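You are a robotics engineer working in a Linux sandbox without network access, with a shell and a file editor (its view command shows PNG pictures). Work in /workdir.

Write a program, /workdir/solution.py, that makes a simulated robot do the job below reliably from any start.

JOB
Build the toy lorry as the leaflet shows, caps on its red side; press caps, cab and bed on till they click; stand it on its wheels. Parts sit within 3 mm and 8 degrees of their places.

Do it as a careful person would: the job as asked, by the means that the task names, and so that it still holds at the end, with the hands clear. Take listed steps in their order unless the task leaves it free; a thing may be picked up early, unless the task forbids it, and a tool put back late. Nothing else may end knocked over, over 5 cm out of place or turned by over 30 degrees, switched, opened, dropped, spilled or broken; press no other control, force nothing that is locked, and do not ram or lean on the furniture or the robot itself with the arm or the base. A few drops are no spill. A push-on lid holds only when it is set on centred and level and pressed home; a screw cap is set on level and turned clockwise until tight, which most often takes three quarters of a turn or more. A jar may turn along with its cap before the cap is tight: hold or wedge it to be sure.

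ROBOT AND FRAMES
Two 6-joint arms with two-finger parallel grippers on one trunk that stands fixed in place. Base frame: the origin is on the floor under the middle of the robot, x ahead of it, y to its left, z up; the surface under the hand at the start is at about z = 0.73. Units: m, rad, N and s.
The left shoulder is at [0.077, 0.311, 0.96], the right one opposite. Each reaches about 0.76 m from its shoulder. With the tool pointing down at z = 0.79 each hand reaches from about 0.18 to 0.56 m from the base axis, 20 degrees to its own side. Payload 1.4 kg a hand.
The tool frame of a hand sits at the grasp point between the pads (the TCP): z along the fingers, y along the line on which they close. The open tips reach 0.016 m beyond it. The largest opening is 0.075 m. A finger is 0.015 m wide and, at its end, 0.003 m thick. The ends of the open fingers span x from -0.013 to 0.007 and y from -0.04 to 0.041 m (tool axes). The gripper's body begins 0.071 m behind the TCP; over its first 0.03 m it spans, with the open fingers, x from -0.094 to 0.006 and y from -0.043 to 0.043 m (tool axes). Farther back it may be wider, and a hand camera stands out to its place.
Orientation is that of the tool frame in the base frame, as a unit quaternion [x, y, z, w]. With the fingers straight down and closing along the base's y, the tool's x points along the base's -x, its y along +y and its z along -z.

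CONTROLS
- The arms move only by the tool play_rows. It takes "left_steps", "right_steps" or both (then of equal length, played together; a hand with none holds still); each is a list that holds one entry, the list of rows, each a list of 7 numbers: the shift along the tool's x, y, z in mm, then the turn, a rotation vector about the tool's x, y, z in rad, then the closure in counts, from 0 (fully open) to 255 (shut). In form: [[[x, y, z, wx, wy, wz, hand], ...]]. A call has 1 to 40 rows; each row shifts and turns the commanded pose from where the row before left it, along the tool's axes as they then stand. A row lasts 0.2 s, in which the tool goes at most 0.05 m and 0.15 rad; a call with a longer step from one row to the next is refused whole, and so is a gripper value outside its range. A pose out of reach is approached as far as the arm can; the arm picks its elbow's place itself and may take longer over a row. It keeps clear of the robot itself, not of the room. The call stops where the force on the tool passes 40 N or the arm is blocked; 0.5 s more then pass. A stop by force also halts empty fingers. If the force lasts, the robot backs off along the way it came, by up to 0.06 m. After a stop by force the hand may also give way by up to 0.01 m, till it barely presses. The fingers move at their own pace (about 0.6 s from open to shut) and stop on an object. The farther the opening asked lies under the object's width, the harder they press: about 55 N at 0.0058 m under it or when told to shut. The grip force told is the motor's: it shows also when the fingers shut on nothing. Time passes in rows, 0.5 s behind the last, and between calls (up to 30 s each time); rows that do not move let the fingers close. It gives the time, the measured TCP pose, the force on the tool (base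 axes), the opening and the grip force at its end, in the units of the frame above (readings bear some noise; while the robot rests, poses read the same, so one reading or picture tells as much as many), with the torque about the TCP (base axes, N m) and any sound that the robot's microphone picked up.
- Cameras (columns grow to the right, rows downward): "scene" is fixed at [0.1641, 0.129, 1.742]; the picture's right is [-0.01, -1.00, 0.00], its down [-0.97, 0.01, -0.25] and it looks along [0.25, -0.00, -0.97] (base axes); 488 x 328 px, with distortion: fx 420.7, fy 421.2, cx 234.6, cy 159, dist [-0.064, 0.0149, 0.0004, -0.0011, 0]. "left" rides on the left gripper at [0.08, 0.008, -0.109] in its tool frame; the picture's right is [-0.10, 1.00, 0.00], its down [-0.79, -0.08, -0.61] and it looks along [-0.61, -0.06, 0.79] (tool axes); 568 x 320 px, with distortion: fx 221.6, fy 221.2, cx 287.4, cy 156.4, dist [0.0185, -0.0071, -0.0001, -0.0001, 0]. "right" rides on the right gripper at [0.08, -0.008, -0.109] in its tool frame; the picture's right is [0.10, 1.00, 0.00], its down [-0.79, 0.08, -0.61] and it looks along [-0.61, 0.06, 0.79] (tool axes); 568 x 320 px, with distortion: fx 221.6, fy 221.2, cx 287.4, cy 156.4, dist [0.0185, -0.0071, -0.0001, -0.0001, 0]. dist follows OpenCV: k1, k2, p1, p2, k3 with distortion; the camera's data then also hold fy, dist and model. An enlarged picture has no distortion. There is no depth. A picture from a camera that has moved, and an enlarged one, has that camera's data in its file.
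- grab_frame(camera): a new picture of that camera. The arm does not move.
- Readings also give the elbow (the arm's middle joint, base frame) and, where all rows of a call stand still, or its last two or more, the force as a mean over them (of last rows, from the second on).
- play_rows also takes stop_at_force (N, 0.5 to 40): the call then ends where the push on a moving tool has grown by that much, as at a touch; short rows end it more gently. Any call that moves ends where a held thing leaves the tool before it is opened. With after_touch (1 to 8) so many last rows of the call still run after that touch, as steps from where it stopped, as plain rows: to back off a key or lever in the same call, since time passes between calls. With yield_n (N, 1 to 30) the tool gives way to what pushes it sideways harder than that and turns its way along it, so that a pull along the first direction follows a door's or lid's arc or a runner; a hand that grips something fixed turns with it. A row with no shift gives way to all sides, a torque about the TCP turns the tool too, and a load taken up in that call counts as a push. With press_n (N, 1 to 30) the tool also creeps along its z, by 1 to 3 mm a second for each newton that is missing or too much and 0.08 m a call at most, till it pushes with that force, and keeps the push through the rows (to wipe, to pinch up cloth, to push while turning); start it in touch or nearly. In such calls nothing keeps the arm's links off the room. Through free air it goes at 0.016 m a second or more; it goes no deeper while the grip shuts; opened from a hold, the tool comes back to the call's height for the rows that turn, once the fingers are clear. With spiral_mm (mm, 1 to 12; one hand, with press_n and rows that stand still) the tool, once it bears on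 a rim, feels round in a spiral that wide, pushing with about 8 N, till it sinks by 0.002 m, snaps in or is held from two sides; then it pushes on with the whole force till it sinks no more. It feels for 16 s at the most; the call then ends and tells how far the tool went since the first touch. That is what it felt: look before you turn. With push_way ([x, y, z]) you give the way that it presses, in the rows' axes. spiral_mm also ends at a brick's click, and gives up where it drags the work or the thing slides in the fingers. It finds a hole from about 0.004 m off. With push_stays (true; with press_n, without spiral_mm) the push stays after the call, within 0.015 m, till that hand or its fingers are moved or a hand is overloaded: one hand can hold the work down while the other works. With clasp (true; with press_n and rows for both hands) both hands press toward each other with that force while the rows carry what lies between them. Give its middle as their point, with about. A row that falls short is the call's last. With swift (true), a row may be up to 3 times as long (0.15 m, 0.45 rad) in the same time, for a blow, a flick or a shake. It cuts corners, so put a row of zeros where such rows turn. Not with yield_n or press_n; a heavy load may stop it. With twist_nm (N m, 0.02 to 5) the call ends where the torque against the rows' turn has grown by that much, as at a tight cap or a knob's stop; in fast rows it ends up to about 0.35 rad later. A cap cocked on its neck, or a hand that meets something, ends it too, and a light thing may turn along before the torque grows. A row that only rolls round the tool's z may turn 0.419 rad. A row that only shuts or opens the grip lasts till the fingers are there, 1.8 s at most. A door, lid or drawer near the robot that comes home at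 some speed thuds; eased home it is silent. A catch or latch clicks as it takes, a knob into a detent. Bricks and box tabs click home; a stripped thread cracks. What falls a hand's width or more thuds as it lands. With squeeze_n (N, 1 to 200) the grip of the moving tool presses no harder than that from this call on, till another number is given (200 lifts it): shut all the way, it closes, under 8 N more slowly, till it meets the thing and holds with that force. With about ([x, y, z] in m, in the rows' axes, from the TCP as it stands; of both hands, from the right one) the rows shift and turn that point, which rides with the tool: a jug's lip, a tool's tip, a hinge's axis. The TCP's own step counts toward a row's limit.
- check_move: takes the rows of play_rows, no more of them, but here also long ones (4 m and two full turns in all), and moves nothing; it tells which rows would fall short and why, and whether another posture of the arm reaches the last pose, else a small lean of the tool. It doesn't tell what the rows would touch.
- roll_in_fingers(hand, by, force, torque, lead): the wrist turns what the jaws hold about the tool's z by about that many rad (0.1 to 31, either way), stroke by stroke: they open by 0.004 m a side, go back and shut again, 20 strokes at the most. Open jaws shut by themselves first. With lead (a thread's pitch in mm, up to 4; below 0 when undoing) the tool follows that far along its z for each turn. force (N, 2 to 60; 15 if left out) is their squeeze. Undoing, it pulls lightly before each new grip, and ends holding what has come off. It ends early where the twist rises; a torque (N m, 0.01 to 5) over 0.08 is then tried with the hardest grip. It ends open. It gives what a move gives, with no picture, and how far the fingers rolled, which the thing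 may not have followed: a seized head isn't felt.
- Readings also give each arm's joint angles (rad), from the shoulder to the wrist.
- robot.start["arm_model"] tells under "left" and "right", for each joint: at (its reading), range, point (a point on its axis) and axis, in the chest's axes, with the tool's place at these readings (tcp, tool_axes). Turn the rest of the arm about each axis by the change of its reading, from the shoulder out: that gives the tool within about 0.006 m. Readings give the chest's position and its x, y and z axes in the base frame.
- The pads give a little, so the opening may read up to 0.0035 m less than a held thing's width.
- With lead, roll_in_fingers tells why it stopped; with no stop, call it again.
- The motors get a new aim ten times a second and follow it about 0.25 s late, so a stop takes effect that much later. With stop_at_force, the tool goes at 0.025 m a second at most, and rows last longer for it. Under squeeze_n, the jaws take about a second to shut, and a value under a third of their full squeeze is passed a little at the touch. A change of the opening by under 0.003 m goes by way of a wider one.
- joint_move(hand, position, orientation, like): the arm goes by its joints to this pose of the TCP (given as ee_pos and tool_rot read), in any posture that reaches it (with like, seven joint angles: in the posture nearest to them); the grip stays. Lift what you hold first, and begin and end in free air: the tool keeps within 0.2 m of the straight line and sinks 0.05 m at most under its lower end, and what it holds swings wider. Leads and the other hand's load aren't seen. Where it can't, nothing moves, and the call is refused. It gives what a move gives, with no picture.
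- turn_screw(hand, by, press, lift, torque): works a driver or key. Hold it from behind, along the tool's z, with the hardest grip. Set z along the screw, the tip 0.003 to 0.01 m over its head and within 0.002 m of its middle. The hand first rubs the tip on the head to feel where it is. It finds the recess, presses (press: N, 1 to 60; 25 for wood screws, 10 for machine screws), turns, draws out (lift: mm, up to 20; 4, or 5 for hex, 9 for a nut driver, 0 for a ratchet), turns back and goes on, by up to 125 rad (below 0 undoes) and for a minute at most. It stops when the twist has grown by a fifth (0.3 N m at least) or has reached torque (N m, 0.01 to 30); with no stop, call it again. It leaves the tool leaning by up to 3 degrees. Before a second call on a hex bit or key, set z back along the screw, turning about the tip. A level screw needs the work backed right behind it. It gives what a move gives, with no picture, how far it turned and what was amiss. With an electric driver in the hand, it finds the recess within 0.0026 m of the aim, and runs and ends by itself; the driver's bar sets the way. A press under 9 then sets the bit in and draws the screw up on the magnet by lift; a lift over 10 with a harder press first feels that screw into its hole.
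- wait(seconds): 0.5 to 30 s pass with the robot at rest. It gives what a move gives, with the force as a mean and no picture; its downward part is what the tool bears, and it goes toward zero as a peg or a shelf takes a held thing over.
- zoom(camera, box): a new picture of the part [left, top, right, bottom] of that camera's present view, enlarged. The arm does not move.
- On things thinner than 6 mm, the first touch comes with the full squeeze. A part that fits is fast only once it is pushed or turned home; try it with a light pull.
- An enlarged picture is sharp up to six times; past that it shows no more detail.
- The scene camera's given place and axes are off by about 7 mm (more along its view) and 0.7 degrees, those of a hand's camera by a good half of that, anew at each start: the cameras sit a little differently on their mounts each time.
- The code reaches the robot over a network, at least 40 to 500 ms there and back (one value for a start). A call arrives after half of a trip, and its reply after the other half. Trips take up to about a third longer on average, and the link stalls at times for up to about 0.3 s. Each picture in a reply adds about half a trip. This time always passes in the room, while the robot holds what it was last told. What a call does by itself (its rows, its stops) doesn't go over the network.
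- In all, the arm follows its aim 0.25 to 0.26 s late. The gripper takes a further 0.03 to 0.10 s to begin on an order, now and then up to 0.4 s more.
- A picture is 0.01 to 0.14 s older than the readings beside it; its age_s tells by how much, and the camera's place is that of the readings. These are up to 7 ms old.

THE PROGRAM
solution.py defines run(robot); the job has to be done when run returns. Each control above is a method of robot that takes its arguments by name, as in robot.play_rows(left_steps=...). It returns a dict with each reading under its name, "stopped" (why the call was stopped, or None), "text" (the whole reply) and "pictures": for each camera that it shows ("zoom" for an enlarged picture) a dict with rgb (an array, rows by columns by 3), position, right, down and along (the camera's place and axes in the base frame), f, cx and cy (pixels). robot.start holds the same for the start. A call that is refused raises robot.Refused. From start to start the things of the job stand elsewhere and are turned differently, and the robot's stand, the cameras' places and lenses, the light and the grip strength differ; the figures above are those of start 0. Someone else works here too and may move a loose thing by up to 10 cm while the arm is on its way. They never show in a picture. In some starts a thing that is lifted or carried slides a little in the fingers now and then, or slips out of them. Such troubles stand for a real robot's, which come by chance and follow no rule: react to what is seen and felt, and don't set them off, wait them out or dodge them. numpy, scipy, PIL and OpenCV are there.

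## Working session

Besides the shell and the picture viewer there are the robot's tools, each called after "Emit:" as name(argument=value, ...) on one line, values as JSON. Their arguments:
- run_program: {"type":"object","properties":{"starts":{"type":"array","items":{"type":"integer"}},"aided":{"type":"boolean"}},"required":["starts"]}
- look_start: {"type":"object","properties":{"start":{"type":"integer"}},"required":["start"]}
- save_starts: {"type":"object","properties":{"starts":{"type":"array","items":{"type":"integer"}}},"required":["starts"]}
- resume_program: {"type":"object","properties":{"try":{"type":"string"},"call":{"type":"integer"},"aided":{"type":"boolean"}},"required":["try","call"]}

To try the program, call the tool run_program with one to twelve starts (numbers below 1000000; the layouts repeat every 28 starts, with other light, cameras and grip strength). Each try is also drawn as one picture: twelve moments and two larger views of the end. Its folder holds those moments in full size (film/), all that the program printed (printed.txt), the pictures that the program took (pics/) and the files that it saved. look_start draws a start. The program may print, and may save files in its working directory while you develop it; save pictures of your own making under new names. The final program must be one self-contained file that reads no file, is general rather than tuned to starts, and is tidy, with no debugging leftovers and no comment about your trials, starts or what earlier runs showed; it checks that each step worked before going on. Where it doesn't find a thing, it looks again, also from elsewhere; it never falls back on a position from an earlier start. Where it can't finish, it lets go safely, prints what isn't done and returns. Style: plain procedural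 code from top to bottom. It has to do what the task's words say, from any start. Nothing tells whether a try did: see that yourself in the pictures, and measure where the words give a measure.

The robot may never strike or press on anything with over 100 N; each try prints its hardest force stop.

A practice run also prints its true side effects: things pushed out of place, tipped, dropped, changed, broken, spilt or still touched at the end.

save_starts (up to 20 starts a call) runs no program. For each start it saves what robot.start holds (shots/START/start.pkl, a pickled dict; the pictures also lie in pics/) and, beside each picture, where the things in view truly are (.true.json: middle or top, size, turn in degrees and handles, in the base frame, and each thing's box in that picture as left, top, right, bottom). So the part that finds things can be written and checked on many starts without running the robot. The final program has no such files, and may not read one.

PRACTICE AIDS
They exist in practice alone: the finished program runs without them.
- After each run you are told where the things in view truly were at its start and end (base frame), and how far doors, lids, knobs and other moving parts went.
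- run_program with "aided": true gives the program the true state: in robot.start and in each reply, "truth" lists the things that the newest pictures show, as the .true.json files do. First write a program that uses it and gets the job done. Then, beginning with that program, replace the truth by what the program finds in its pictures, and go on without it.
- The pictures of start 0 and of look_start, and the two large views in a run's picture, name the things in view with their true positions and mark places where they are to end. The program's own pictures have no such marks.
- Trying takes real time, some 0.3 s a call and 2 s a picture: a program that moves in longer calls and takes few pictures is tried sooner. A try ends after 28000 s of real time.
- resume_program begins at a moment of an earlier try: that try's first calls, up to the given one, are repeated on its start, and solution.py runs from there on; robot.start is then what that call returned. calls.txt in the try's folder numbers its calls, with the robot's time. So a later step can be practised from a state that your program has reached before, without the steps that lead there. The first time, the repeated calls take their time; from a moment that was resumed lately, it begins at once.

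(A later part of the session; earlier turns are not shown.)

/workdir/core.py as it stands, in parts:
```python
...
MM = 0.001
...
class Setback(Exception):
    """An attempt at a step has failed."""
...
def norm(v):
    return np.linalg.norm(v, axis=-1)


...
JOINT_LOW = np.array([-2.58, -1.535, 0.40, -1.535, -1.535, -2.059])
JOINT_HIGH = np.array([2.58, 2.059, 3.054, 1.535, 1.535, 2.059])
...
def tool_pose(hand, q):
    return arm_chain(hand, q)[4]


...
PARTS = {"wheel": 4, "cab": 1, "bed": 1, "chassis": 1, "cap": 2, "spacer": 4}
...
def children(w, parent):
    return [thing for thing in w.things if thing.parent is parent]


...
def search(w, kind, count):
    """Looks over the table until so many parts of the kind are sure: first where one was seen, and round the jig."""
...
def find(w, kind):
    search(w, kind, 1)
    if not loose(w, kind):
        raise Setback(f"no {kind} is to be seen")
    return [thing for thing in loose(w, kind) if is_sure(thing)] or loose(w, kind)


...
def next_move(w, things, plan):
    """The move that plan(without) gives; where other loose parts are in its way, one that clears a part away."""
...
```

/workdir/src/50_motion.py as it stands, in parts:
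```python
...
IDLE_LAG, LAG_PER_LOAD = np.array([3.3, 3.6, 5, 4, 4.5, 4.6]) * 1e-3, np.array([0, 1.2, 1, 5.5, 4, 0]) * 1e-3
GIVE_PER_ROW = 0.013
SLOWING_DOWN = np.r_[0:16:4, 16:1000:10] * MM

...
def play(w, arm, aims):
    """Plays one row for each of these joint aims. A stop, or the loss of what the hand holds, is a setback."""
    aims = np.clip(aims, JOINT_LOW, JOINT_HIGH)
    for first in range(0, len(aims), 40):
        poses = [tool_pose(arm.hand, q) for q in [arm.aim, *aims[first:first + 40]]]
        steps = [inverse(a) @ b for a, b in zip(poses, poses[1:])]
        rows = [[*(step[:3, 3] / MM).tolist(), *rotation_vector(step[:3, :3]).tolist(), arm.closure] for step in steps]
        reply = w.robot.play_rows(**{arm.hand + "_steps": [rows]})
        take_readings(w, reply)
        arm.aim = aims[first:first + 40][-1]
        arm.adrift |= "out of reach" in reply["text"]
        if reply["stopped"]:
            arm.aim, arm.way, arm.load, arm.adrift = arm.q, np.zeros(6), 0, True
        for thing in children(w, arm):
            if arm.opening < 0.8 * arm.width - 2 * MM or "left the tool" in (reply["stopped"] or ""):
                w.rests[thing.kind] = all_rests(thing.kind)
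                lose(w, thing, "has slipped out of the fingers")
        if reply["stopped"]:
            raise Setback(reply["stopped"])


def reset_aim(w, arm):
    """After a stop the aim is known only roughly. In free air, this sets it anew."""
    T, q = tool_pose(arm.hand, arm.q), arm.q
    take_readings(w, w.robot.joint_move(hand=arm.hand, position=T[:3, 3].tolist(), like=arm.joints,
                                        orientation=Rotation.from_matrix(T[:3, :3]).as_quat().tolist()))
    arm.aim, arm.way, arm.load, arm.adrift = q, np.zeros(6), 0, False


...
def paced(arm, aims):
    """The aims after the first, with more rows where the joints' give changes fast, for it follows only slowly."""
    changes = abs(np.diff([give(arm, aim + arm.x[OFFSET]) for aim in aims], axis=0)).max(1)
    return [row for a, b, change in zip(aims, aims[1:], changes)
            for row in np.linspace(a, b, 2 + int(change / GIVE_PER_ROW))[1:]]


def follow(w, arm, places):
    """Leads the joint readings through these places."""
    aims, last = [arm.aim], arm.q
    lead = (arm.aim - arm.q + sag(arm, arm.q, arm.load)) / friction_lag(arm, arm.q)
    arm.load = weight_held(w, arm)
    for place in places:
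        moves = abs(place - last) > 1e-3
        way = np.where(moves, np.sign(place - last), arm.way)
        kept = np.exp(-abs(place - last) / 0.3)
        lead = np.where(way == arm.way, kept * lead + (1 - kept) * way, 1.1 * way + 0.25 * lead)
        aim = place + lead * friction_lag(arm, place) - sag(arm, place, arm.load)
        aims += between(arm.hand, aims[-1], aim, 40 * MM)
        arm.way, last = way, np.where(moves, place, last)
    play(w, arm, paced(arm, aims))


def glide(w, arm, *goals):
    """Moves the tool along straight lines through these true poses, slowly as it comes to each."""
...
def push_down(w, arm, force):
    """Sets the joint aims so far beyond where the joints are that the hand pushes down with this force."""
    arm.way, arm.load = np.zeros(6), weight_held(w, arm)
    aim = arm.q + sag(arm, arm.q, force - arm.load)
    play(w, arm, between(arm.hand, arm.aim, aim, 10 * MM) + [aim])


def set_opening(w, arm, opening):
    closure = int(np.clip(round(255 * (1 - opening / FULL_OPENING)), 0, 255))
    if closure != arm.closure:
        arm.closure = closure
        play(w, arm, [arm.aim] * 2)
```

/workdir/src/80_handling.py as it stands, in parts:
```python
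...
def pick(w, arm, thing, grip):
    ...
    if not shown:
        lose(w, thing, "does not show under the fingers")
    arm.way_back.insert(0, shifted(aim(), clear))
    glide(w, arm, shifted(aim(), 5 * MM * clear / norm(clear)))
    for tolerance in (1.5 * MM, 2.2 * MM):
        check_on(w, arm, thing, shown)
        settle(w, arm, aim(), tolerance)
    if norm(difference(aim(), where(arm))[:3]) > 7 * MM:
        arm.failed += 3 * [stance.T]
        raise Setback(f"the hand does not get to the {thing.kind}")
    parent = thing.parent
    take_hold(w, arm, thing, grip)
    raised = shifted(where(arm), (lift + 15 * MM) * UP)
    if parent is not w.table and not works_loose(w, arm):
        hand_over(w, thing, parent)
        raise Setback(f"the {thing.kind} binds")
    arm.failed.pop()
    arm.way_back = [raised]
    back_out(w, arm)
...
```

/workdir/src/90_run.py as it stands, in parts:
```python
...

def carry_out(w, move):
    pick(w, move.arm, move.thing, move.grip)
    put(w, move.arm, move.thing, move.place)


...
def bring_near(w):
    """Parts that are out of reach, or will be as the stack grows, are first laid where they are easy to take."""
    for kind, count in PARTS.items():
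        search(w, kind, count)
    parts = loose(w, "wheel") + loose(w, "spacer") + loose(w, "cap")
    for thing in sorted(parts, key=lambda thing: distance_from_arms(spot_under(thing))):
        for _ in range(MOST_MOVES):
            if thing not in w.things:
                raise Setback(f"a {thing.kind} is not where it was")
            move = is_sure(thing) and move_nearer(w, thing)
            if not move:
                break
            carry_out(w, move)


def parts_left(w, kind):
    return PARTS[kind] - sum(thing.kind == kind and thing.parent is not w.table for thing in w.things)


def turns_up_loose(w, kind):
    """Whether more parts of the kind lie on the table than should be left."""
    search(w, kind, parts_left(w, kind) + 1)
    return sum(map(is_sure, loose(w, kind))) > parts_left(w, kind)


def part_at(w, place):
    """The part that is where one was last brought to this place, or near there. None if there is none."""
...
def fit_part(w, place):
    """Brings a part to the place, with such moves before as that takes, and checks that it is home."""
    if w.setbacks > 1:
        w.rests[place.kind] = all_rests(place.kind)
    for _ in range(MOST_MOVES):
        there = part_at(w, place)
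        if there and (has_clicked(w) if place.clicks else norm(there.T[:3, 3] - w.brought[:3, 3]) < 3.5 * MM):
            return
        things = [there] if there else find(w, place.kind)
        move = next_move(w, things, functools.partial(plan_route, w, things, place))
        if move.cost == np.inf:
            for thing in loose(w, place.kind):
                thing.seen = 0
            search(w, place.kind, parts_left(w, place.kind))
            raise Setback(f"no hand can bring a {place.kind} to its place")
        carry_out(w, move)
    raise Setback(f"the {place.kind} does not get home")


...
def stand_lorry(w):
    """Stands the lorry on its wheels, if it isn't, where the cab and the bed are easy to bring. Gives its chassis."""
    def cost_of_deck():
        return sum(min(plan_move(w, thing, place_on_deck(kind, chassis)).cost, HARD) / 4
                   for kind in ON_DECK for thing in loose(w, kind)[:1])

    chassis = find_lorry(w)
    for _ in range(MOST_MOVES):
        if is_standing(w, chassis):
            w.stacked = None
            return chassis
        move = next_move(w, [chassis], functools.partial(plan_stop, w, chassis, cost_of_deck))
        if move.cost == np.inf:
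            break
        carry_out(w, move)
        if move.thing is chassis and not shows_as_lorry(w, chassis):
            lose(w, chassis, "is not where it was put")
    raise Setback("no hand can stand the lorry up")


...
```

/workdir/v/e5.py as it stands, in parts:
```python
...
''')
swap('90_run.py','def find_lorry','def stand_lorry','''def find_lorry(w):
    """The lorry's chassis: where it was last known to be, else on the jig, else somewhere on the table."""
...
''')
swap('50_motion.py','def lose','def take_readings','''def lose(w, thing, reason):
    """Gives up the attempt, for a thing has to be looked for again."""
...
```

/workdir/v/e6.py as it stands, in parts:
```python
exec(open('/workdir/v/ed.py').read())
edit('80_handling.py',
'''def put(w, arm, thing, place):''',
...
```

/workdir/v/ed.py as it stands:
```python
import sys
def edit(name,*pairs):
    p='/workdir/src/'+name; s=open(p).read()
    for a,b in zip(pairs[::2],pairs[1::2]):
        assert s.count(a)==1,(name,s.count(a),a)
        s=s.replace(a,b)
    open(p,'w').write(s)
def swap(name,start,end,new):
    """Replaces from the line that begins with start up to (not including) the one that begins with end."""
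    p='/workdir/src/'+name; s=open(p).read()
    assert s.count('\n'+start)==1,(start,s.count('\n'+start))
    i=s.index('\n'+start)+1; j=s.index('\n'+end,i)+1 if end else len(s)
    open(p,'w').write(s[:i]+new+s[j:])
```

```bash
cd /workdir && grep -n "STEP 1[3-9]" runs/047_start207/log.txt | head; awk '$1>=400' runs/047_start207/log.txt | cut -c1-230 | head -90; echo ======; awk '$1>=420' runs/047_start211/log.txt | cut -c1-230 | head -70
```

```text
239: 404   548 STEP 13 stand_lorry cpu 88
320: 535   875 STEP 14 clear_hands cpu 247
 400   542  push 0 F [-1.1 -1.  -0.3] at [ -0.   -2.1 102.7]
 401   543  push 0 F [ 1.1  0.6 -1. ] at 
 404   548 STEP 13 stand_lorry cpu 88
 405   548  look_for chassis True [ 0.  -9.3 68.1] cha+1.00/1.8 whe+0.97/1.7 cap+0.98/0.9 whe+0.97/1.2 cap+0.98/0.5
 405   548 MOVE cost 42.0 ('cab', 'table') cpu 66
 405   548 PICK cab right [508.2 -24.4 730. ] up [-0. -0.  1.] dir 1093 gripcost 0.0 w46
 408   583  at lean 20 q [33. 57. 50. 59. 15. 55.] | cab-0.01/0.4 cha+0.82/1.2 jig+0.94/0.2 bed+0.92/0.7 whe+1.00/0.4 whe+1.00/0.3 whe+0.90/0.9 cap+0.87/0.6
 409   583  check False tool z 120 | cab-0.00/0.9
 411   587  check False tool z 84 | cab-0.05/3.7
 411   587 SETBACK the cab does not show under the fingers
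 412   589  push 0 F [ 0.1 -0.4 -1.2] at 
 415   592  look_for chassis True [ 0.  -9.3 68. ] cha+0.85/1.6 jig+0.93/0.8 whe+0.90/0.8 whe+0.97/0.8 spa+1.00/0.1 whe+0.95/0.7 cap+1.00/0.7
 415   592 MOVE cost 29.9 ('chassis', 'table') cpu 13
 415   592 PICK chassis right [600.3  50.3 797.9] up [ 0. -1.  0.] dir 121.0 gripcost 0.0 w44
 418   615  at lean 90 q [ 21.  58. 106. -77. -50. -87.] | cha+0.81/0.8 whe+0.89/1.7 whe+0.97/1.1 cap+0.96/0.5 whe+1.00/0.5 whe+0.97/0.4 cap+0.77/0.2
 419   615  check True tool z 148 | cha+0.76/1.2 whe+0.96/0.6 whe+0.98/0.6 cap+1.00/0.3 whe+0.97/0.4 whe+0.96/0.7 cap+0.81/0.4
 421   618  check True tool z 107 | cha+0.78/1.1 jig+1.00/1.1 whe+0.97/0.7 spa+1.00/0.1 whe+0.92/1.5 cap+1.00/0.9 spa+1.00/0.1 whe+0.93/0.6 cap+1.00/0.2
 423   621 NUDGED cap [ 1.9 -1.1 -0.9  0.1  0.5 -0.3] 0.87/6.3 -> 0.97/1.3
 423   621  check True tool z 117 | cha+0.67/3.2 jig+1.00/2.6 whe+0.91/2.2 spa+1.00/1.6 spa+1.00/1.4 whe-0.52/4.5 cap+0.97/1.3 spa+1.00/0.1 whe-0.62/2.4 cap+1.00/1.9
 425   624  check True tool z 114 | cha-0.51/5.9 whe+0.82/2.5 spa+1.00/2.9 spa-0.29/2.4 whe-0.30/1.2 cap-0.00/0.1 spa-0.44/0.2 whe-0.29/0.5 cap-0.00/0.0
 426   626 STOPPED stopped in row 5 (right hand): the force on the tool passed its limit at 40 N (the readings are from after the stop); the commanded pose is now the measured one
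 426   626 SETBACK stopped in row 5 (right hand): the force on the tool passed its limit at 40 N (the readings are from after the stop); the commanded pose is now the measured one
 427   628  push 0 F [-4.7 -1.8  3.7] at 
 430   634  look_for chassis True [ 0.1 -9.3 68.1] cha+0.78/1.6 whe+0.91/1.9 spa+1.00/0.3 whe+0.99/1.4 cap+0.88/0.9 whe+0.94/0.8 whe+0.96/0.7 cap+0.90/0.5
 430   634 MOVE cost 30.1 ('chassis', 'table') cpu 12
 430   634 PICK chassis left [600.4  50.6 798. ] up [ 0. -1.  0.] dir 121.0 gripcost 0.0 w44
 434   660  at lean 90 q [-47.  69.  79. -55. -67.  90.] | cha+0.71/0.9 jig+1.00/0.7 whe+1.00/0.5 whe+0.87/0.9 cap+0.83/0.2 whe+0.96/1.3 whe+0.97/1.6 cap+0.83/1.0
 435   660  check True tool z 148 | cha+0.74/1.8 jig+1.00/0.8 whe+1.00/0.6 whe+0.94/0.9 cap+0.86/0.7 whe+0.86/1.1 whe+0.96/1.3 cap+0.93/1.5
 437   664  check True tool z 108 | cha+0.84/1.8 jig+0.96/1.7 spa+0.90/0.3 whe+0.98/0.8 cap+0.94/0.6 whe+0.88/1.0 spa+0.92/0.3 spa+1.00/0.2 whe+0.97/1.3 cap+1.00/0.3
 439   666  check True tool z 109 | cha+0.83/1.0 jig+1.00/1.0 whe+0.87/1.1 spa+0.92/0.1 whe+0.95/1.6 cap+0.94/0.7 whe+0.91/1.8 spa+0.86/0.3 spa+1.00/0.3 whe+0.97/1.9 cap+0.93/0.6
 441   669  check True tool z 109 | cha+0.76/1.0 jig+1.00/2.8 spa+1.00/0.7 whe+0.98/2.5 cap+0.94/2.0 whe+0.92/2.8 spa+0.96/0.8 whe+0.99/3.5 cap+0.97/1.2
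 445   677 STOPPED stopped in row 5 (left hand): the arm was blocked (hand on something outside); the commanded pose is now the measured one
 445   677 SETBACK stopped in row 5 (left hand): the arm was blocked (hand on something outside); the commanded pose is now the measured one
 446   678  push 0 F [-1.4  0.6  4.8] at 
 449   684  look_for chassis True [ 0.1 -9.2 68.2] cha+0.78/1.6 jig+0.91/1.8 whe+1.00/0.5 spa+1.00/0.2 whe+0.94/0.6 cap+1.00/0.3 whe+0.92/0.9 whe+0.97/0.3 cap+0.90/1.0
 449   684 MOVE cost 30.8 ('chassis', 'table') cpu 11
 449   684 PICK chassis right [600.4  50.5 798.1] up [ 0. -1.  0.] dir 121.0 gripcost 0.0 w44
 455   714  at lean 90 q [ 22.  57. 107. -77. -24.  92.] | cha+0.83/1.9 jig+1.00/1.5 whe+0.97/1.8 whe+1.00/1.1 cap+1.00/0.8 whe+0.96/1.4 whe+0.96/1.5 cap+0.96/0.7
 456   714  check True tool z 147 | cha+0.88/0.6 jig+1.00/1.4 whe+0.98/0.8 whe+1.00/1.2 cap+0.81/1.0 whe+0.94/1.0 whe+0.96/1.3 cap+0.88/0.5
 458   717  check True tool z 109 | cha+0.98/1.1 jig+0.80/0.9 spa+1.00/0.8 whe+1.00/1.2 cap+0.93/0.1 whe+0.96/1.5 spa+0.92/0.5 spa+1.00/0.3 whe+1.00/0.7 cap+0.96/0.8
 460   720  check True tool z 115 | cha+0.99/1.4 jig-0.56/1.1 whe+0.89/1.7 spa+1.00/0.2 whe+0.98/0.9 cap+1.00/1.2 whe+0.95/1.3 spa+1.00/0.1 whe+0.98/1.2 cap+1.00/0.2
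 462   722  check True tool z 114 | cha-0.49/0.7 whe-0.43/2.0 spa-0.17/0.1 whe-0.40/1.4 cap-0.00/0.0 whe+0.67/2.0 spa-0.53/0.6 whe-0.37/5.0 cap-0.06/0.1
 464   727 STOPPED stopped in row 4 (right hand): the force on the tool passed its limit at 40 N (the readings are from after the stop); the commanded pose is now the measured one
 464   727 SETBACK stopped in row 4 (right hand): the force on the tool passed its limit at 40 N (the readings are from after the stop); the commanded pose is now the measured one
 465   728  push 0 F [ 0.3 -0.1  2.1] at 
 468   734  look_for chassis True [ 0.1 -9.1 68.2] cha+0.75/3.0 jig+0.66/0.8 whe+0.95/1.0 spa+1.00/0.2 whe+0.82/0.6 cap+0.94/0.3 whe+0.94/0.8 spa+1.00/0.1 whe+0.98/0.5 cap+0.97/0.6
 468   734 MOVE cost 31.6 ('chassis', 'table') cpu 13
 468   734 PICK chassis right [600.4  50.5 798.1] up [ 0. -1.  0.] dir 121.0 gripcost 2.5 w44
 472   752 NOTICED cab [543.4  -6.2  -0. ] [ 0. -0.  1.] 1 (0.8, 1.68, 0.7)
 473   752  at lean 86 q [ 33.  52. 114. -73.  14.  91.] | cha+0.82/0.8 whe+1.00/1.0 whe+0.94/0.4 cap+1.00/0.7 whe+0.98/0.5 whe+0.96/1.1 cap+0.81/0.6
 474   752  check True tool z 140 | cha+0.77/1.6 whe+1.00/0.7 whe+0.89/0.9 cap+0.87/0.3 spa+1.00/0.6 whe+0.97/0.6 cap+0.85/0.6
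 476   756  check True tool z 109 | cha+0.83/0.3 jig+0.88/1.2 spa+0.91/0.5 whe+0.96/0.6 cap+0.94/1.3 whe+0.97/0.7 spa+0.94/0.3 spa+1.00/0.3 whe+0.97/1.0 cap+0.90/1.5
 478   758  check True tool z 109 | cha+0.85/1.0 jig+0.70/1.0 spa+1.00/0.1 whe+0.92/1.4 cap+0.93/0.9 whe+0.99/0.9 spa+1.00/0.1 spa+1.00/0.1 whe+0.99/0.5 cap+1.00/1.1
 480   761  check True tool z 112 | cha-0.11/2.0 whe-0.65/2.0 spa-0.00/0.0 whe-0.45/2.9 cap-0.00/0.0 whe+0.66/3.5 spa+1.00/0.5 spa-0.24/1.3 whe-0.49/3.0 cap-0.00/0.0
 484   768  settled 4 [ 15.7   2.7 -42.7]
 485   768  check True tool z 112 | cha-0.69/5.3 spa-0.30/0.2 whe-0.38/0.5 cap-0.00/0.0 whe+0.66/1.2 spa+1.00/0.5 spa-0.22/1.9 whe-0.45/3.2 cap-0.00/0.0
 489   777  settled 4 [ 15.5   2.8 -42.7]
 489   777 SETBACK the hand does not get to the chassis
 490   778  push 0 F [-1.3 -0.7 -0.4] at 
 493   780 NUDGED cap [ 0.9 11.6 -2.8 -0.9  0.5  0.9] 1.00/4.4 -> 1.00/3.0
 497   783  look_for chassis True [ 0.1 -9.1 68.3] cha+0.86/3.8 whe+0.74/1.3 whe+0.94/0.8 spa+0.96/0.3 spa+1.00/0.5 whe+0.97/1.2 cap+0.96/0.8
 497   783 MOVE cost 32.0 ('chassis', 'table') cpu 11
 497   783 PICK chassis right [600.4  50.5 798.1] up [ 0. -1.  0.] dir 121.0 gripcost 2.5 w44
 501   801  at lean 86 q [ 34.  78.  14.  40.  25. 110.] | cha-0.07/3.7 bed-0.41/1.8
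 502   801  check False tool z 151 | cha-0.10/2.6 bed-0.00/0.1 whe-0.13/1.1
 506   824  check True tool z 110 | cha+0.84/1.6 jig+0.72/1.5 whe+0.94/1.1 spa+1.00/0.4 spa+1.00/0.8 whe+0.95/1.2 cap+1.00/0.6 whe+0.94/0.9 cap+0.80/1.1
 508   827  check True tool z 105 | cha+0.79/0.6 jig+0.68/0.5 whe+0.90/1.6 spa+0.82/0.5 spa+1.00/0.3 whe+0.90/0.4 cap+1.00/0.6 spa+1.00/0.1 whe+0.92/0.9 cap+0.94/0.4
 510   830  check True tool z 109 | cha-0.35/2.7 jig-0.53/3.5 whe+0.79/1.8 spa+0.91/0.2 spa-0.53/1.7 whe-0.53/0.6 cap-0.04/0.5 spa-0.38/0.3 whe-0.48/1.8 cap-0.00/0.0
 511   832 STOPPED stopped in row 4 (right hand): the force on the tool passed its limit at 42 N (the readings are from after the stop); the commanded pose is now the measured one
 511   832 SETBACK stopped in row 4 (right hand): the force on the tool passed its limit at 42 N (the readings are from after the stop); the commanded pose is now the measured one
 512   833  push 0 F [ 0.3 -0.5 -0.1] at 
 515   839  look_for chassis True [ 0.1 -9.  68.3] cha+0.73/2.2 jig-0.49/0.8 whe+0.94/1.8 spa+1.00/0.4 whe+0.98/1.3 cap+0.91/0.6 whe-0.42/0.5 whe+1.00/0.9 cap+0.90/0.3
 515   839 MOVE cost 32.9 ('chassis', 'table') cpu 11
 515   839 PICK chassis right [600.5  50.5 798.2] up [ 0. -1.  0.] dir 121.0 gripcost 0.0 w44
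 519   856  at lean 90 q [ 15.  66.  85. -61. -76. -88.] | cha+0.77/2.0 whe+0.94/1.3 whe+0.94/1.2 cap+0.73/0.6 whe+0.88/0.4 cap+0.90/0.6
 520   856  check True tool z 143 | cha+0.79/4.2 whe+0.92/1.0 whe+0.97/1.0 cap+0.94/0.5 whe+0.73/1.3 whe+1.00/0.8
 522   859  check True tool z 108 | cha+0.85/2.4 whe+0.91/1.4 spa+1.00/0.3 whe+0.80/1.6 cap+1.00/0.2 whe+1.00/0.9 cap+1.00/0.6
 524   861  check True tool z 74 | cha+0.70/2.7 whe+0.95/1.2 spa+0.87/0.2 whe+0.90/3.0 spa+1.00/0.1 whe+1.00/1.5
 526   864  check True tool z 75 | cha+0.80/3.1 whe+0.95/3.1 spa+0.92/0.1 whe+0.90/1.7 spa+1.00/0.1 whe+1.00/1.2
 530   869  settled 4 [-1.2  1.9 -5.6]
 531   869  check True tool z 75 | cha-0.41/4.3 spa-0.39/4.4 whe-0.56/4.6 spa-0.00/1.0
 535   875  settled 4 [-2.3 -1.6 -7.2]
 535   875 SETBACK the hand does not get to the chassis
 535   875 STEP 14 clear_hands cpu 247
 536   877  push 0 F [ 0.  -1.3  1.2] at 
======
 420   587  push 0 F [ 0.5 -0.3 -0.2] at [  0.1  -1.5 101.6]
 421   588  push 0 F [-0.5 -0.5 -0.4] at 
 424   592 STEP 13 stand_lorry cpu 91
 425   592  look_for chassis True [ 0.4 -8.9 68. ] cha+0.98/0.9 whe+0.96/1.2 cap+1.00/0.4 whe+0.93/1.4 cap+1.00/0.5
 425   592 MOVE cost 33.5 ('cab', 'table') cpu 95
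 425   592 PICK cab left [375.   0. 730.] up [0. 0. 1.] dir 1714 gripcost 0.0 w46
 428   628  at lean 10 q [-43.  40.  79.  55. -12. -70.] | cab+0.55/0.5 bed+0.98/1.7 jig+1.00/0.5 cha+0.79/0.2 whe+1.00/1.7 whe+0.95/0.7
 429   628  check True tool z 119 | cab+0.47/1.0
 431   631 SETBACK the cab is not where it was
 432   632  push 0 F [ 0.1 -0.3  0.2] at 
 435   636  look_for chassis True [ 0.4 -8.9 68. ] cha+0.98/1.2 whe+0.98/1.1 spa+0.95/0.8 whe+0.99/0.9 spa+1.00/0.2
 435   636 MOVE cost 32.9 ('bed', 'table') cpu 80
 435   636 PICK bed left [482.8  79.7 729.9] up [-0.  0.  1.] dir 0 gripcost 0.0 w54
 438   671  at lean 20 q [-28.  43.  79.  39.  10.  39.] | bed+1.00/0.4 cha+0.74/2.7 whe+1.00/0.2
 439   671  check True tool z 99 | bed+1.00/1.4 whe+0.89/0.4
 441   674  check True tool z 56 | bed+1.00/1.1
 443   677  check True tool z 32 | bed+1.00/1.2
 447   681  settled 4 [ 0.2  1.2 -0.9]
 448   681  check True tool z 31 | bed+1.00/1.4
 448   681  settled 0 [-0.5 -0.7 -0.4]
 451   685  held 52.8 [-0.9  0.   0.8] [ 0.  -0.3  0.1] (1.0, 1.39, 0.87)
 451   685 PUT bed on table
 453   687  at lean 20 q [-46.  36.  98.  25.  -7. -12.] | bed+0.85/0.9 jig+1.00/1.1 cha+0.94/1.0 whe+0.93/1.1 whe+1.00/1.1 cap+1.00/0.8 whe+0.95/0.9
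 456   690  in h32 miss [-1.5  0.4 -2.4]  | bed+1.00/0.3 whe+0.93/1.2
 458   692  in h10 miss [1.1 1.3 0.2]  | bed+1.00/0.4
 460   695  push 0 F [ 0.6 -0.3  3. ] at 
 462   700 MOVE cost 23.7 ('chassis', 'table') cpu 19
 462   700 PICK chassis left [609.3 112.9 798. ] up [-0. -1.  0.] dir 30.0 gripcost 2.5 w44
 465   726  at lean 86 q [-37.  50. 118. -74. -64. -93.] | cha+0.91/2.1 whe+0.98/0.8 whe+0.98/1.5 cap+0.96/0.6 whe+1.00/2.7 whe+0.83/0.2 cap+1.00/0.3
 466   726  check True tool z 153 | cha+0.85/2.8 whe+0.95/1.0 whe+0.97/1.0 cap+0.93/0.6 whe+1.00/1.5 whe+1.00/0.2 cap+0.95/0.8
 468   729  check True tool z 109 | jig+0.81/2.0 cha+0.84/0.9 whe+1.00/0.7 spa+1.00/0.6 whe+0.98/1.3 cap+1.00/0.8 spa+1.00/0.2 whe+0.96/0.8 cap+1.00/0.5
 470   732  check True tool z 84 | jig+0.83/1.6 cha+0.93/1.7 whe+0.96/1.2 spa+0.93/0.3 spa+1.00/0.3 whe+0.97/1.6 cap+1.00/0.7 spa+1.00/0.1 whe+1.00/1.1
 472   734  check True tool z 88 | jig+0.97/2.6 cha-0.25/1.9 whe-0.56/1.6 spa-0.60/2.9 spa-0.39/4.5 whe-0.39/6.6 cap-0.05/0.1 spa-0.40/0.6 whe-0.35/0.7
 475   740 STOPPED stopped in row 5 (left hand): the arm was blocked (forearm on something outside); the commanded pose is now the measured one
 475   740 SETBACK stopped in row 5 (left hand): the arm was blocked (forearm on something outside); the commanded pose is now the measured one
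 476   741  push 0 F [-2.7  0.1 -0.1] at 
 479   747  look_for chassis True [ 0.4 -8.9 68. ] cha+0.81/3.6 whe+0.98/1.2 whe+0.96/1.3 cap+0.87/0.7 whe+0.93/0.4 spa+1.00/0.1 whe+0.91/0.6 cap+0.96/0.3
 479   747 MOVE cost 24.1 ('chassis', 'table') cpu 16
 479   747 PICK chassis left [609.1 113.  797.9] up [-0. -1.  0.] dir 30.0 gripcost 2.5 w44
 483   772  at lean 86 q [-37.  51. 118. -76. -38.  88.] | jig+1.00/2.1 cha+0.87/1.3 whe+0.95/0.3 whe+1.00/0.7 cap+0.91/0.8 whe+1.00/1.2 whe+0.98/1.8 cap+0.82/0.6
 484   772  check True tool z 145 | jig+0.99/1.3 cha+0.77/1.6 whe+0.93/0.4 whe+0.98/0.6 cap+0.90/0.5 whe+0.96/0.7 spa+1.00/0.3 whe+0.99/0.8 cap+0.91/1.2
 486   775  check True tool z 109 | jig+1.00/1.8 cha+0.98/3.2 spa+1.00/0.3 whe+0.87/1.0 cap+0.90/0.2 whe+0.97/0.6 spa+0.91/0.6 spa+1.00/0.1 whe+1.00/0.5 cap+1.00/0.6
 488   777  check True tool z 86 | jig+1.00/0.9 cha+0.93/2.5 spa+1.00/0.2 whe+1.00/1.5 whe+0.92/1.1 spa+1.00/0.6 spa+1.00/0.2 whe+0.92/0.8 cap+0.86/0.7
 490   780  check True tool z 86 | jig+0.98/2.2 cha-0.64/3.8 spa-0.00/0.1 whe-0.33/4.7 whe-0.60/1.0 spa-0.13/0.8 spa-0.06/3.1 whe+0.76/3.2 cap-0.07/0.2
 493   786 STOPPED stopped in row 5 (left hand): the arm was blocked (forearm on something outside); the commanded pose is now the measured one
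 493   786 SETBACK stopped in row 5 (left hand): the arm was blocked (forearm on something outside); the commanded pose is now the measured one
 494   786  push 0 F [-1.4 -0.9  0.7] at 
 497   792  look_for chassis True [ 0.4 -8.9 68.1] jig+0.99/2.8 cha+0.83/2.7 whe+1.00/1.4 whe+0.97/0.6 cap+0.84/0.6 whe+0.95/0.4 spa+1.00/0.3 whe+0.99/0.7 cap+0.90/0.6
 497   792 MOVE cost 29.3 ('chassis', 'table') cpu 16
 497   792 PICK chassis left [609.1 113.1 798. ] up [-0. -1.  0.] dir 30.0 gripcost 2.5 w44
 501   817  at lean 86 q [-39.  51. 114. -67. -69. -96.] | cha+0.93/1.7 whe+0.96/1.0 whe+0.99/1.0 cap+1.00/1.2 whe+0.95/1.9 whe+0.89/1.5 cap+1.00/0.3
 502   817  check True tool z 146 | cha+0.88/1.7 whe+0.93/1.0 whe+0.99/0.5 cap+0.89/0.6 whe+1.00/1.2 whe+0.97/0.5 cap+1.00/0.4
 504   820  check True tool z 110 | jig+0.80/1.8 cha+0.80/1.3 whe+0.97/1.7 spa+1.00/0.7 spa+1.00/0.5 whe+0.95/0.6 cap+1.00/0.5 whe+0.93/0.5 spa+1.00/0.3 whe+0.97/0.8 cap+1.00/0.3
 506   823  check True tool z 80 | cha+0.89/1.9 whe+0.96/1.4 spa+0.88/0.5 spa+1.00/0.1 whe+1.00/1.6 cap+1.00/0.3 spa+1.00/0.3 whe+1.00/1.0
 508   825  check True tool z 84 | cha-0.32/1.5 whe-0.55/2.2 spa+0.73/1.5 spa-0.11/0.1 whe-0.43/7.1 cap-0.00/0.2 spa-0.20/0.2 whe-0.40/0.5
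 512   832 STOPPED stopped in row 4 (left hand): the force on the tool passed its limit at 40 N (the readings are from after the stop); the commanded pose is now the measured one
 512   832 SETBACK stopped in row 4 (left hand): the force on the tool passed its limit at 40 N (the readings are from after the stop); the commanded pose is now the measured one
 513   833  push 0 F [-2.5 -0.5  1.7] at 
 516   838  look_for chassis True [ 0.4 -9.  68.1] cha+0.87/2.5 whe+1.00/0.8 spa+1.00/0.7 whe+0.94/0.9 cap+0.91/0.7 whe+1.00/0.6 spa+1.00/0.2 whe+0.93/0.5 cap+0.96/0.4
 516   838 MOVE cost 29.6 ('chassis', 'table') cpu 18
 516   838 PICK chassis right [609.1 113.1 798. ] up [-0. -1.  0.] dir 30.0 gripcost 2.5 w44
 521   870  at lean 86 q [ 42.  62.  91. -55.   6. -90.] | cha+0.80/0.9 whe+0.92/1.4 whe+0.95/2.7 cap+0.96/1.4 whe+1.00/1.9 whe+1.00/0.6 cap+1.00/0.3
 522   870  check True tool z 148 | jig+1.00/0.8 cha+0.83/1.6 whe+1.00/1.1 whe+1.00/1.1 cap+1.00/0.9 whe+0.97/1.6 whe+0.99/1.2 cap+1.00/1.5
 524   874  check True tool z 110 | jig+0.97/0.2 cha+0.80/1.3 whe+0.97/1.5 spa+1.00/0.1 whe+0.88/1.5 cap+0.94/1.3 spa+1.00/0.5 whe+0.90/2.0 cap+1.00/0.5
 526   876  check True tool z 70 | jig+1.00/1.5 cha+0.99/1.2 whe+0.96/1.3 spa+0.87/0.5 spa+1.00/0.7 whe+0.99/1.9 cap+1.00/1.1 whe+1.00/1.4 spa+1.00/0.8 whe+1.00/1.4
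 528   879  check True tool z 66 | cha+0.93/0.8 whe+0.97/0.9 spa+0.82/0.5 spa+0.73/0.5 whe+1.00/1.5 whe+1.00/1.1 spa+1.00/0.2 whe+1.00/1.2
 529   880  settled 1 [ 1.3 -0.2 -1. ]
 530   880  check True tool z 70 | cha+0.90/1.1 whe+0.99/1.0 spa+0.75/0.4 spa+0.91/0.5 whe+1.00/1.2 spa+1.00/0.5 whe+1.00/0.6
 530   880  settled 0 [-0.2  0.2 -0.9]
 532   884  height 5.4 of 0.0 side [ 0.9 -0.7] turn [ 0.2 -0.1  0.2] F [ 1.1  1.3 -4.4]
```

```bash
cd /workdir && cat src/30_filter.py | sed -n 1,222p
```

```text
# ---------------------------------------------------------------- what is known: a Kalman filter
# Each arm has 27 unknowns: joint offsets, joint flex, a passing joint error, the camera's seat and a shift of its base.
# Each thing has 6: its pose on its parent, which is another thing or a hand.

PER_ARM = 27
OFFSET, FLEX, PASSING, SEAT, SHIFT = (slice(first, first + 6) for first in range(0, PER_ARM, 6))
USUAL_FLEX = np.array([0, 1.3, 0, 9.5, 2, 0]) * 1e-3
PASSING_SPREAD = np.array([3.0, 3.0, 3.0, 3.5, 3.5, 3.5]) * 1e-3
PASSING_TRAVEL = np.array([0.01, 0.3, 0.3, 0.3, 0.05, 0.05])
ARM_SPREAD = np.r_[np.array([0.9, 1.2, 1.4, 3, 2, 2.6]) * DEG, np.array([0, 1.2, 2.5, 6, 6, 0]) * 1e-3,
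                   PASSING_SPREAD, np.array([3, 3, 7]) * MM, [0.35 * DEG] * 3, [40 * MM] * 3]


def spread(shift, turn):
    """Six standard deviations from shifts in mm and turns in degrees."""
    return np.r_[np.broadcast_to(shift, 3) * MM, np.broadcast_to(turn, 3) * DEG]


def lying_spread(kind, T):
    """How little is known of a thing that rests somewhere near T on the table."""
    return spread((50, 50, 0.1), (0.1, 0.1, 0 if kind in ROUND and abs(T[2, 2]) > 0.9 else 15))


def cross_matrix(v):
    return np.array([[0, -v[2], v[1]], [v[2], 0, -v[0]], [-v[1], v[0], 0]])


def to_twist(origin, axes):
    """Maps a step about origin, along axes, to a twist of the base frame."""
    return np.block([[axes, cross_matrix(origin) @ axes], [np.zeros((3, 3)), axes]])


def start_filter(w):
    """The errors of an arm may be large, but they leave the tool at its reading in front of the shoulder."""
    w.P = np.diag(np.r_[ARM_SPREAD, ARM_SPREAD]**2)
    for hand, arm in w.arms.items():
        arm.x[FLEX] = USUAL_FLEX
        point, weight = np.array([0.46, 0.305 * OUTWARD[hand], 0.92]), np.eye(3) / (2 * MM)**2
        q = joint_angles(hand, leaning(point, 0, 0))
        J = np.linalg.solve(to_twist(point, np.eye(3)), tool_twists(w, arm, q))[:3]
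        learn(w, J, weight, weight @ (point - tool_at(arm, q + joint_error(arm, q))[:3, 3]))


def rows_of(w, thing):
    first = 2 * PER_ARM + 6 * w.things.index(thing)
    return np.arange(first, first + 6)


def add_thing(w, kind, parent, T, deviations):
    thing = Record(kind=kind, parent=parent, T=T, shapes=SHAPES[kind], seen=0, missed=0, direction=0, support=1)
    w.things.append(thing)
    w.P = np.pad(w.P, (0, 6))
    w.P[-6:, -6:] = np.diag(deviations**2)
    return thing


def drop_thing(w, thing):
    for child in children(w, thing):
        drop_thing(w, child)
    rows = rows_of(w, thing)
    w.P = np.delete(np.delete(w.P, rows, 0), rows, 1)
    w.things.remove(thing)


def forget(w, thing):
    w.last_seen[thing.kind] = spot_under(thing)
    if thing in w.things:
        drop_thing(w, thing)


def children(w, parent):
    return [thing for thing in w.things if thing.parent is parent]


def family(w, thing):
    return [thing] + [member for child in children(w, thing) for member in family(w, child)]


def base_of(w, thing):
    """What carries the thing and is itself on the table or in a hand, or else the thing itself."""
    return thing if thing is w.table or thing.parent.kind in ("table", "arm") else base_of(w, thing.parent)


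def loose(w, kind):
    return [thing for thing in children(w, w.table) if thing.kind == kind]


def joint_error(arm, q):
    return arm.x[OFFSET] + arm.x[FLEX] * gravity_load(arm.hand, q) + arm.x[PASSING]


def true_joints(arm):
    return arm.q + joint_error(arm, arm.q)


def tool_at(arm, true):
    """Where the tool truly is at these true joint angles."""
    return shifted(tool_pose(arm.hand, true), arm.x[SHIFT])


def give(arm, true):
    """How far the joints have to bend to make up for the shift of the base."""
    return joint_angles(arm.hand, tool_at(arm, true)) - true


def where(item):
    """The best estimate of a thing's or a tool's true pose."""
    if item is None:
        return np.eye(4)
    if item.kind == "arm":
        return tool_at(item, true_joints(item))
    return where(item.parent) @ item.T


def spot_under(thing):
    return np.r_[where(thing)[:2, 3], TABLE_Z]


def corners_of(thing, T):
    return apply(T, np.vstack([s.points for s in thing.shapes]))


def reading_for(arm, true):
    """The joint readings at which the joints truly have these angles."""
    return true - joint_error(arm, true - arm.x[OFFSET])


def joints_at(arm, T, straightest=FOREARM_BEND):
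    return joint_angles(arm.hand, shifted(T, -arm.x[SHIFT]), straightest)


def joints_toward(arm, T):
    """The true joint angles that bring the tool to T, or as near to it as the elbow allows."""
    T = tool_pose(arm.hand, joint_angles(arm.hand, T, STRAIGHTEST))
    return joints_at(arm, T, STRAIGHTEST + max(arm.x[OFFSET][2], 0))


def camera_pose(arm):
    return where(arm) @ arm.mount @ nudged(np.eye(4), arm.x[SEAT])


def tool_twists(w, arm, q):
    true = q + joint_error(arm, q)
    T = tool_at(arm, true)
    steps = [difference(tool_at(arm, true + 1e-5 * e), T) / 1e-5 for e in np.eye(6)]
    joints = to_twist(T[:3, 3], np.eye(3)) @ np.transpose(steps)
    J = np.zeros((6, len(w.P)))
    J[:, arm.rows[:18]] = np.hstack([joints, joints * gravity_load(arm.hand, q), joints])
    J[:3, arm.rows[SHIFT]] = np.eye(3)
    return J


def twists(w, item):
    """How a thing's or a tool's pose depends on the unknowns."""
    if item is None:
        return np.zeros((6, len(w.P)))
    if item.kind == "arm":
        return tool_twists(w, item, item.q)
    J = twists(w, item.parent)
    J[:, rows_of(w, item)] = to_twist(where(item)[:3, 3], where(item.parent)[:3, :3])
    return J


def camera_twists(w, arm):
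    J, C = twists(w, arm), camera_pose(arm)
    J[:, arm.rows[SEAT]] = to_twist(C[:3, 3], C[:3, :3])
    return J


def note_joints(w, arm, q):
    """Takes new joint readings; the passing error fades with the way gone."""
    way = abs(q - arm.q) + 0.01 * norm(q - arm.q)
    kept = np.exp(-np.maximum(way / PASSING_TRAVEL, norm(q - arm.q) / 0.6))
    rows = arm.rows[PASSING]
    arm.q = q
    arm.x[PASSING] *= kept
    w.P[rows] *= kept[:, None]
    w.P[:, rows] *= kept
    w.P[rows, rows] += (1 - kept**2) * PASSING_SPREAD**2


def loosen(w, thing, deviations, axes=np.eye(3)):
    """The thing may have moved on its parent by about so much, along the parent's axes or the given ones."""
    rows, steps = rows_of(w, thing), np.kron(np.eye(2), axes) * deviations
    w.P[np.ix_(rows, rows)] += steps @ steps.T


def play_of(w, thing):
    """How far the thing may be from its estimated place on its parent."""
    return 4 * np.sqrt(np.diag(w.P)[rows_of(w, thing)[:3]].max())


def seat(w, thing, parent, T, deviations):
    """The thing is known to sit on parent at T."""
    rows = rows_of(w, thing)
    w.P[rows], w.P[:, rows] = 0, 0
    thing.parent, thing.T = parent, T
    loosen(w, thing, deviations)


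def hand_over(w, thing, parent):
    """The thing stays where it is and from now on moves with parent."""
    T, frame, rows = where(thing), where(parent), rows_of(w, thing)
    A = np.eye(len(w.P))
    A[rows] = np.linalg.solve(to_twist(T[:3, 3], frame[:3, :3]), twists(w, thing) - twists(w, parent))
    w.P = A @ w.P @ A.T
    thing.parent, thing.T = parent, inverse(frame) @ T


def learn(w, J, weight, pull):
    """Takes in a measurement of J times the unknowns, given as an information matrix and vector."""
    PJ = w.P @ J.T
    gain = PJ @ np.linalg.inv(np.eye(len(J)) + weight @ J @ PJ)
    step = gain @ pull
    w.P -= gain @ weight @ PJ.T
    w.P = (w.P + w.P.T) / 2
    for arm in w.arms.values():
        arm.x += step[arm.rows]
    for thing, own in zip(w.things, step[2 * PER_ARM:].reshape(-1, 6)):
        thing.T = nudged(thing.T, own)
```

```bash
cd /workdir && cat > v/e7.py <<'EOF'
exec(open('/workdir/v/ed.py').read())
edit('50_motion.py',
'''GIVE_PER_ROW = 0.013
''','''GIVE_PER_ROW, HELD_UP = 0.013, 30 * MM
''',
'''    aims = np.clip(aims, JOINT_LOW, JOINT_HIGH)
''','''    aims, fell_short = np.clip(aims, JOINT_LOW, JOINT_HIGH), False
''',
'''        arm.adrift |= "out of reach" in reply["text"]
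        if reply["stopped"]:
''','''        fell_short |= "out of reach" in reply["text"]
        if reply["stopped"] or (fell_short and first + 40 >= len(aims)):
''',
'''"""After a stop the aim is known only roughly. In free air, this sets it anew."""''',
'''"""After a stop, or a row that fell short, the aim is known only roughly. In free air, this sets it anew."""''',
'''    play(w, arm, paced(arm, aims))
''','''    play(w, arm, paced(arm, aims))
    if not children(w, arm) and norm((tool_pose(arm.hand, arm.aim) - tool_pose(arm.hand, arm.q))[:3, 3]) > HELD_UP:
        give_way(w, arm, "is held up")
''',
'''def set_opening(w, arm, opening):''','''def give_way(w, arm, reason):
    """Gives up the attempt, for something is in the hand's way. The arm goes slack, and will come another way."""
    push_down(w, arm, 0)
    arm.failed += 3 * arm.failed[-1:]
    raise Setback(f"the {arm.hand} hand {reason}")


def set_opening(w, arm, opening):''')
edit('80_handling.py',
'''        arm.failed += 3 * [stance.T]
        raise Setback(f"the hand does not get to the {thing.kind}")
''','''        give_way(w, arm, f"does not get to the {thing.kind}")
''')
edit('90_run.py',
'''def parts_left(w, kind):
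    return PARTS[kind] - sum(thing.kind == kind and thing.parent is not w.table for thing in w.things)


''','',
'''def carry_out(w, move):''','''def parts_left(w, kind):
    return PARTS[kind] - sum(thing.kind == kind and thing.parent is not w.table for thing in w.things)


def take_stock(w):
    """Looks for all loose parts whose places are not known, for they may be in the way."""
    for kind in w.sought:
        search(w, kind, parts_left(w, kind))


def carry_out(w, move):''',
'''    for kind, count in PARTS.items():
        search(w, kind, count)
''','''    take_stock(w)
''',
'''        things = [there] if there else find(w, place.kind)
''','''        take_stock(w)
        things = [there] if there else find(w, place.kind)
''',
'''        move = next_move(w, [chassis], functools.partial(plan_stop, w, chassis, cost_of_deck))
''','''        take_stock(w)
        move = next_move(w, [chassis], functools.partial(plan_stop, w, chassis, cost_of_deck))
''')
EOF
python3 v/e7.py && diff -r src src_bak10; grep -n "PARTS\b" src/[0-9]*.py; grep -c "out of reach" runs/04[4-7]_*/texts.txt | grep -v ":0"
```

```text
diff -r src/50_motion.py src_bak10/50_motion.py
8c8
< GIVE_PER_ROW, HELD_UP = 0.013, 30 * MM
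---
> GIVE_PER_ROW = 0.013
36c36
<     aims, fell_short = np.clip(aims, JOINT_LOW, JOINT_HIGH), False
---
>     aims = np.clip(aims, JOINT_LOW, JOINT_HIGH)
44,45c44,45
<         fell_short |= "out of reach" in reply["text"]
<         if reply["stopped"] or (fell_short and first + 40 >= len(aims)):
---
>         arm.adrift |= "out of reach" in reply["text"]
>         if reply["stopped"]:
56c56
<     """After a stop, or a row that fell short, the aim is known only roughly. In free air, this sets it anew."""
---
>     """After a stop the aim is known only roughly. In free air, this sets it anew."""
105,106d104
<     if not children(w, arm) and norm((tool_pose(arm.hand, arm.aim) - tool_pose(arm.hand, arm.q))[:3, 3]) > HELD_UP:
<         give_way(w, arm, "is held up")
124,130d121
< 
< 
< def give_way(w, arm, reason):
<     """Gives up the attempt, for something is in the hand's way. The arm goes slack, and will come another way."""
<     push_down(w, arm, 0)
<     arm.failed += 3 * arm.failed[-1:]
<     raise Setback(f"the {arm.hand} hand {reason}")
diff -r src/80_handling.py src_bak10/80_handling.py
108c108,109
<         give_way(w, arm, f"does not get to the {thing.kind}")
---
>         arm.failed += 3 * [stance.T]
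>         raise Setback(f"the hand does not get to the {thing.kind}")
diff -r src/90_run.py src_bak10/90_run.py
8,17d7
< def parts_left(w, kind):
<     return PARTS[kind] - sum(thing.kind == kind and thing.parent is not w.table for thing in w.things)
< 
< 
< def take_stock(w):
<     """Looks for all loose parts whose places are not known, for they may be in the way."""
<     for kind in w.sought:
<         search(w, kind, parts_left(w, kind))
< 
< 
39c29,30
<     take_stock(w)
---
>     for kind, count in PARTS.items():
>         search(w, kind, count)
50a42,45
> def parts_left(w, kind):
>     return PARTS[kind] - sum(thing.kind == kind and thing.parent is not w.table for thing in w.things)
> 
> 
88d82
<         take_stock(w)
164d157
<         take_stock(w)
src/20_shapes.py:90:PARTS = {"wheel": 4, "cab": 1, "bed": 1, "chassis": 1, "cap": 2, "spacer": 4}
src/70_planning.py:348:    others = [thing for kind in PARTS for thing in loose(w, kind) if thing not in things and not children(w, thing)]
src/90_run.py:9:    return PARTS[kind] - sum(thing.kind == kind and thing.parent is not w.table for thing in w.things)
src/90_run.py:212:    w = Record(robot=robot, things=[], arms={}, heard="", stacked=None, on_deck=[], last_seen={}, sought=list(PARTS),
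src/90_run.py:213:               rests={kind: [resting(kind)] for kind in [*PARTS, "jig", *LORRIES]})
runs/044_start141/texts.txt:12
runs/046_start169/texts.txt:1
runs/047_start197/texts.txt:3
runs/047_start207/texts.txt:6
```

```bash
cd /workdir && grep -h "out of reach" runs/046_start169/texts.txt runs/047_start197/texts.txt runs/047_start207/texts.txt | cut -c1-420; grep -n -B2 -A2 "out of reach" runs/046_start169/texts.txt | cut -c1-300
```

```text
left hand out of reach, approached as far as the arm can: row 8 (row 8: the arm would meet the robot's body; short by 0.009 m and 0.017 rad)
left hand out of reach, approached as far as the arm can: row 32 (row 32: the arm would meet the robot's body; short by 0.013 m and 0.0 rad)
left hand out of reach, approached as far as the arm can: row 1 (row 1: the arm would meet the robot's body; short by 0.005 m and 0.017 rad)
left hand out of reach, approached as far as the arm can: row 7 (row 7: the arm would meet the robot's body; short by 0.011 m and 0.035 rad)
right hand out of reach, approached as far as the arm can: row 1 (row 1: joint 4 at its end (1 is at the shoulder); short by 0.004 m and 0.017 rad)
right hand out of reach, approached as far as the arm can: row 3 (row 3: joint 4 at its end (1 is at the shoulder); short by 0.003 m and 0.0 rad)
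right hand out of reach, approached as far as the arm can: row 1 (row 1: joint 4 at its end (1 is at the shoulder); short by 0.009 m and 0.035 rad)
right hand out of reach, approached as far as the arm can: row 1 (row 1: joint 4 at its end (1 is at the shoulder); short by 0.004 m and 0.017 rad)
right hand out of reach, approached as far as the arm can: row 1 (row 1: joint 4 at its end (1 is at the shoulder); short by 0.028 m and 0.035 rad)
right hand out of reach, approached as far as the arm can: row 13 (row 13: the arm is stretched; short by 0.024 m and 0.052 rad)
1317-left_joint angles: [-0.295, 0.394, 0.0, 2.302, 0.908, 1.758, 0.41]
1318-left_elbow: [0.1759, 0.335, 1.2038]
1319:left hand out of reach, approached as far as the arm can: row 8 (row 8: the arm would meet the robot's body; short by 0.009 m and 0.017 rad)
1320-right_ee_pos: [0.279, -0.4518, 1.031]
1321-right_tool_rot: [0.29, 0.953, -0.026, 0.084]
```

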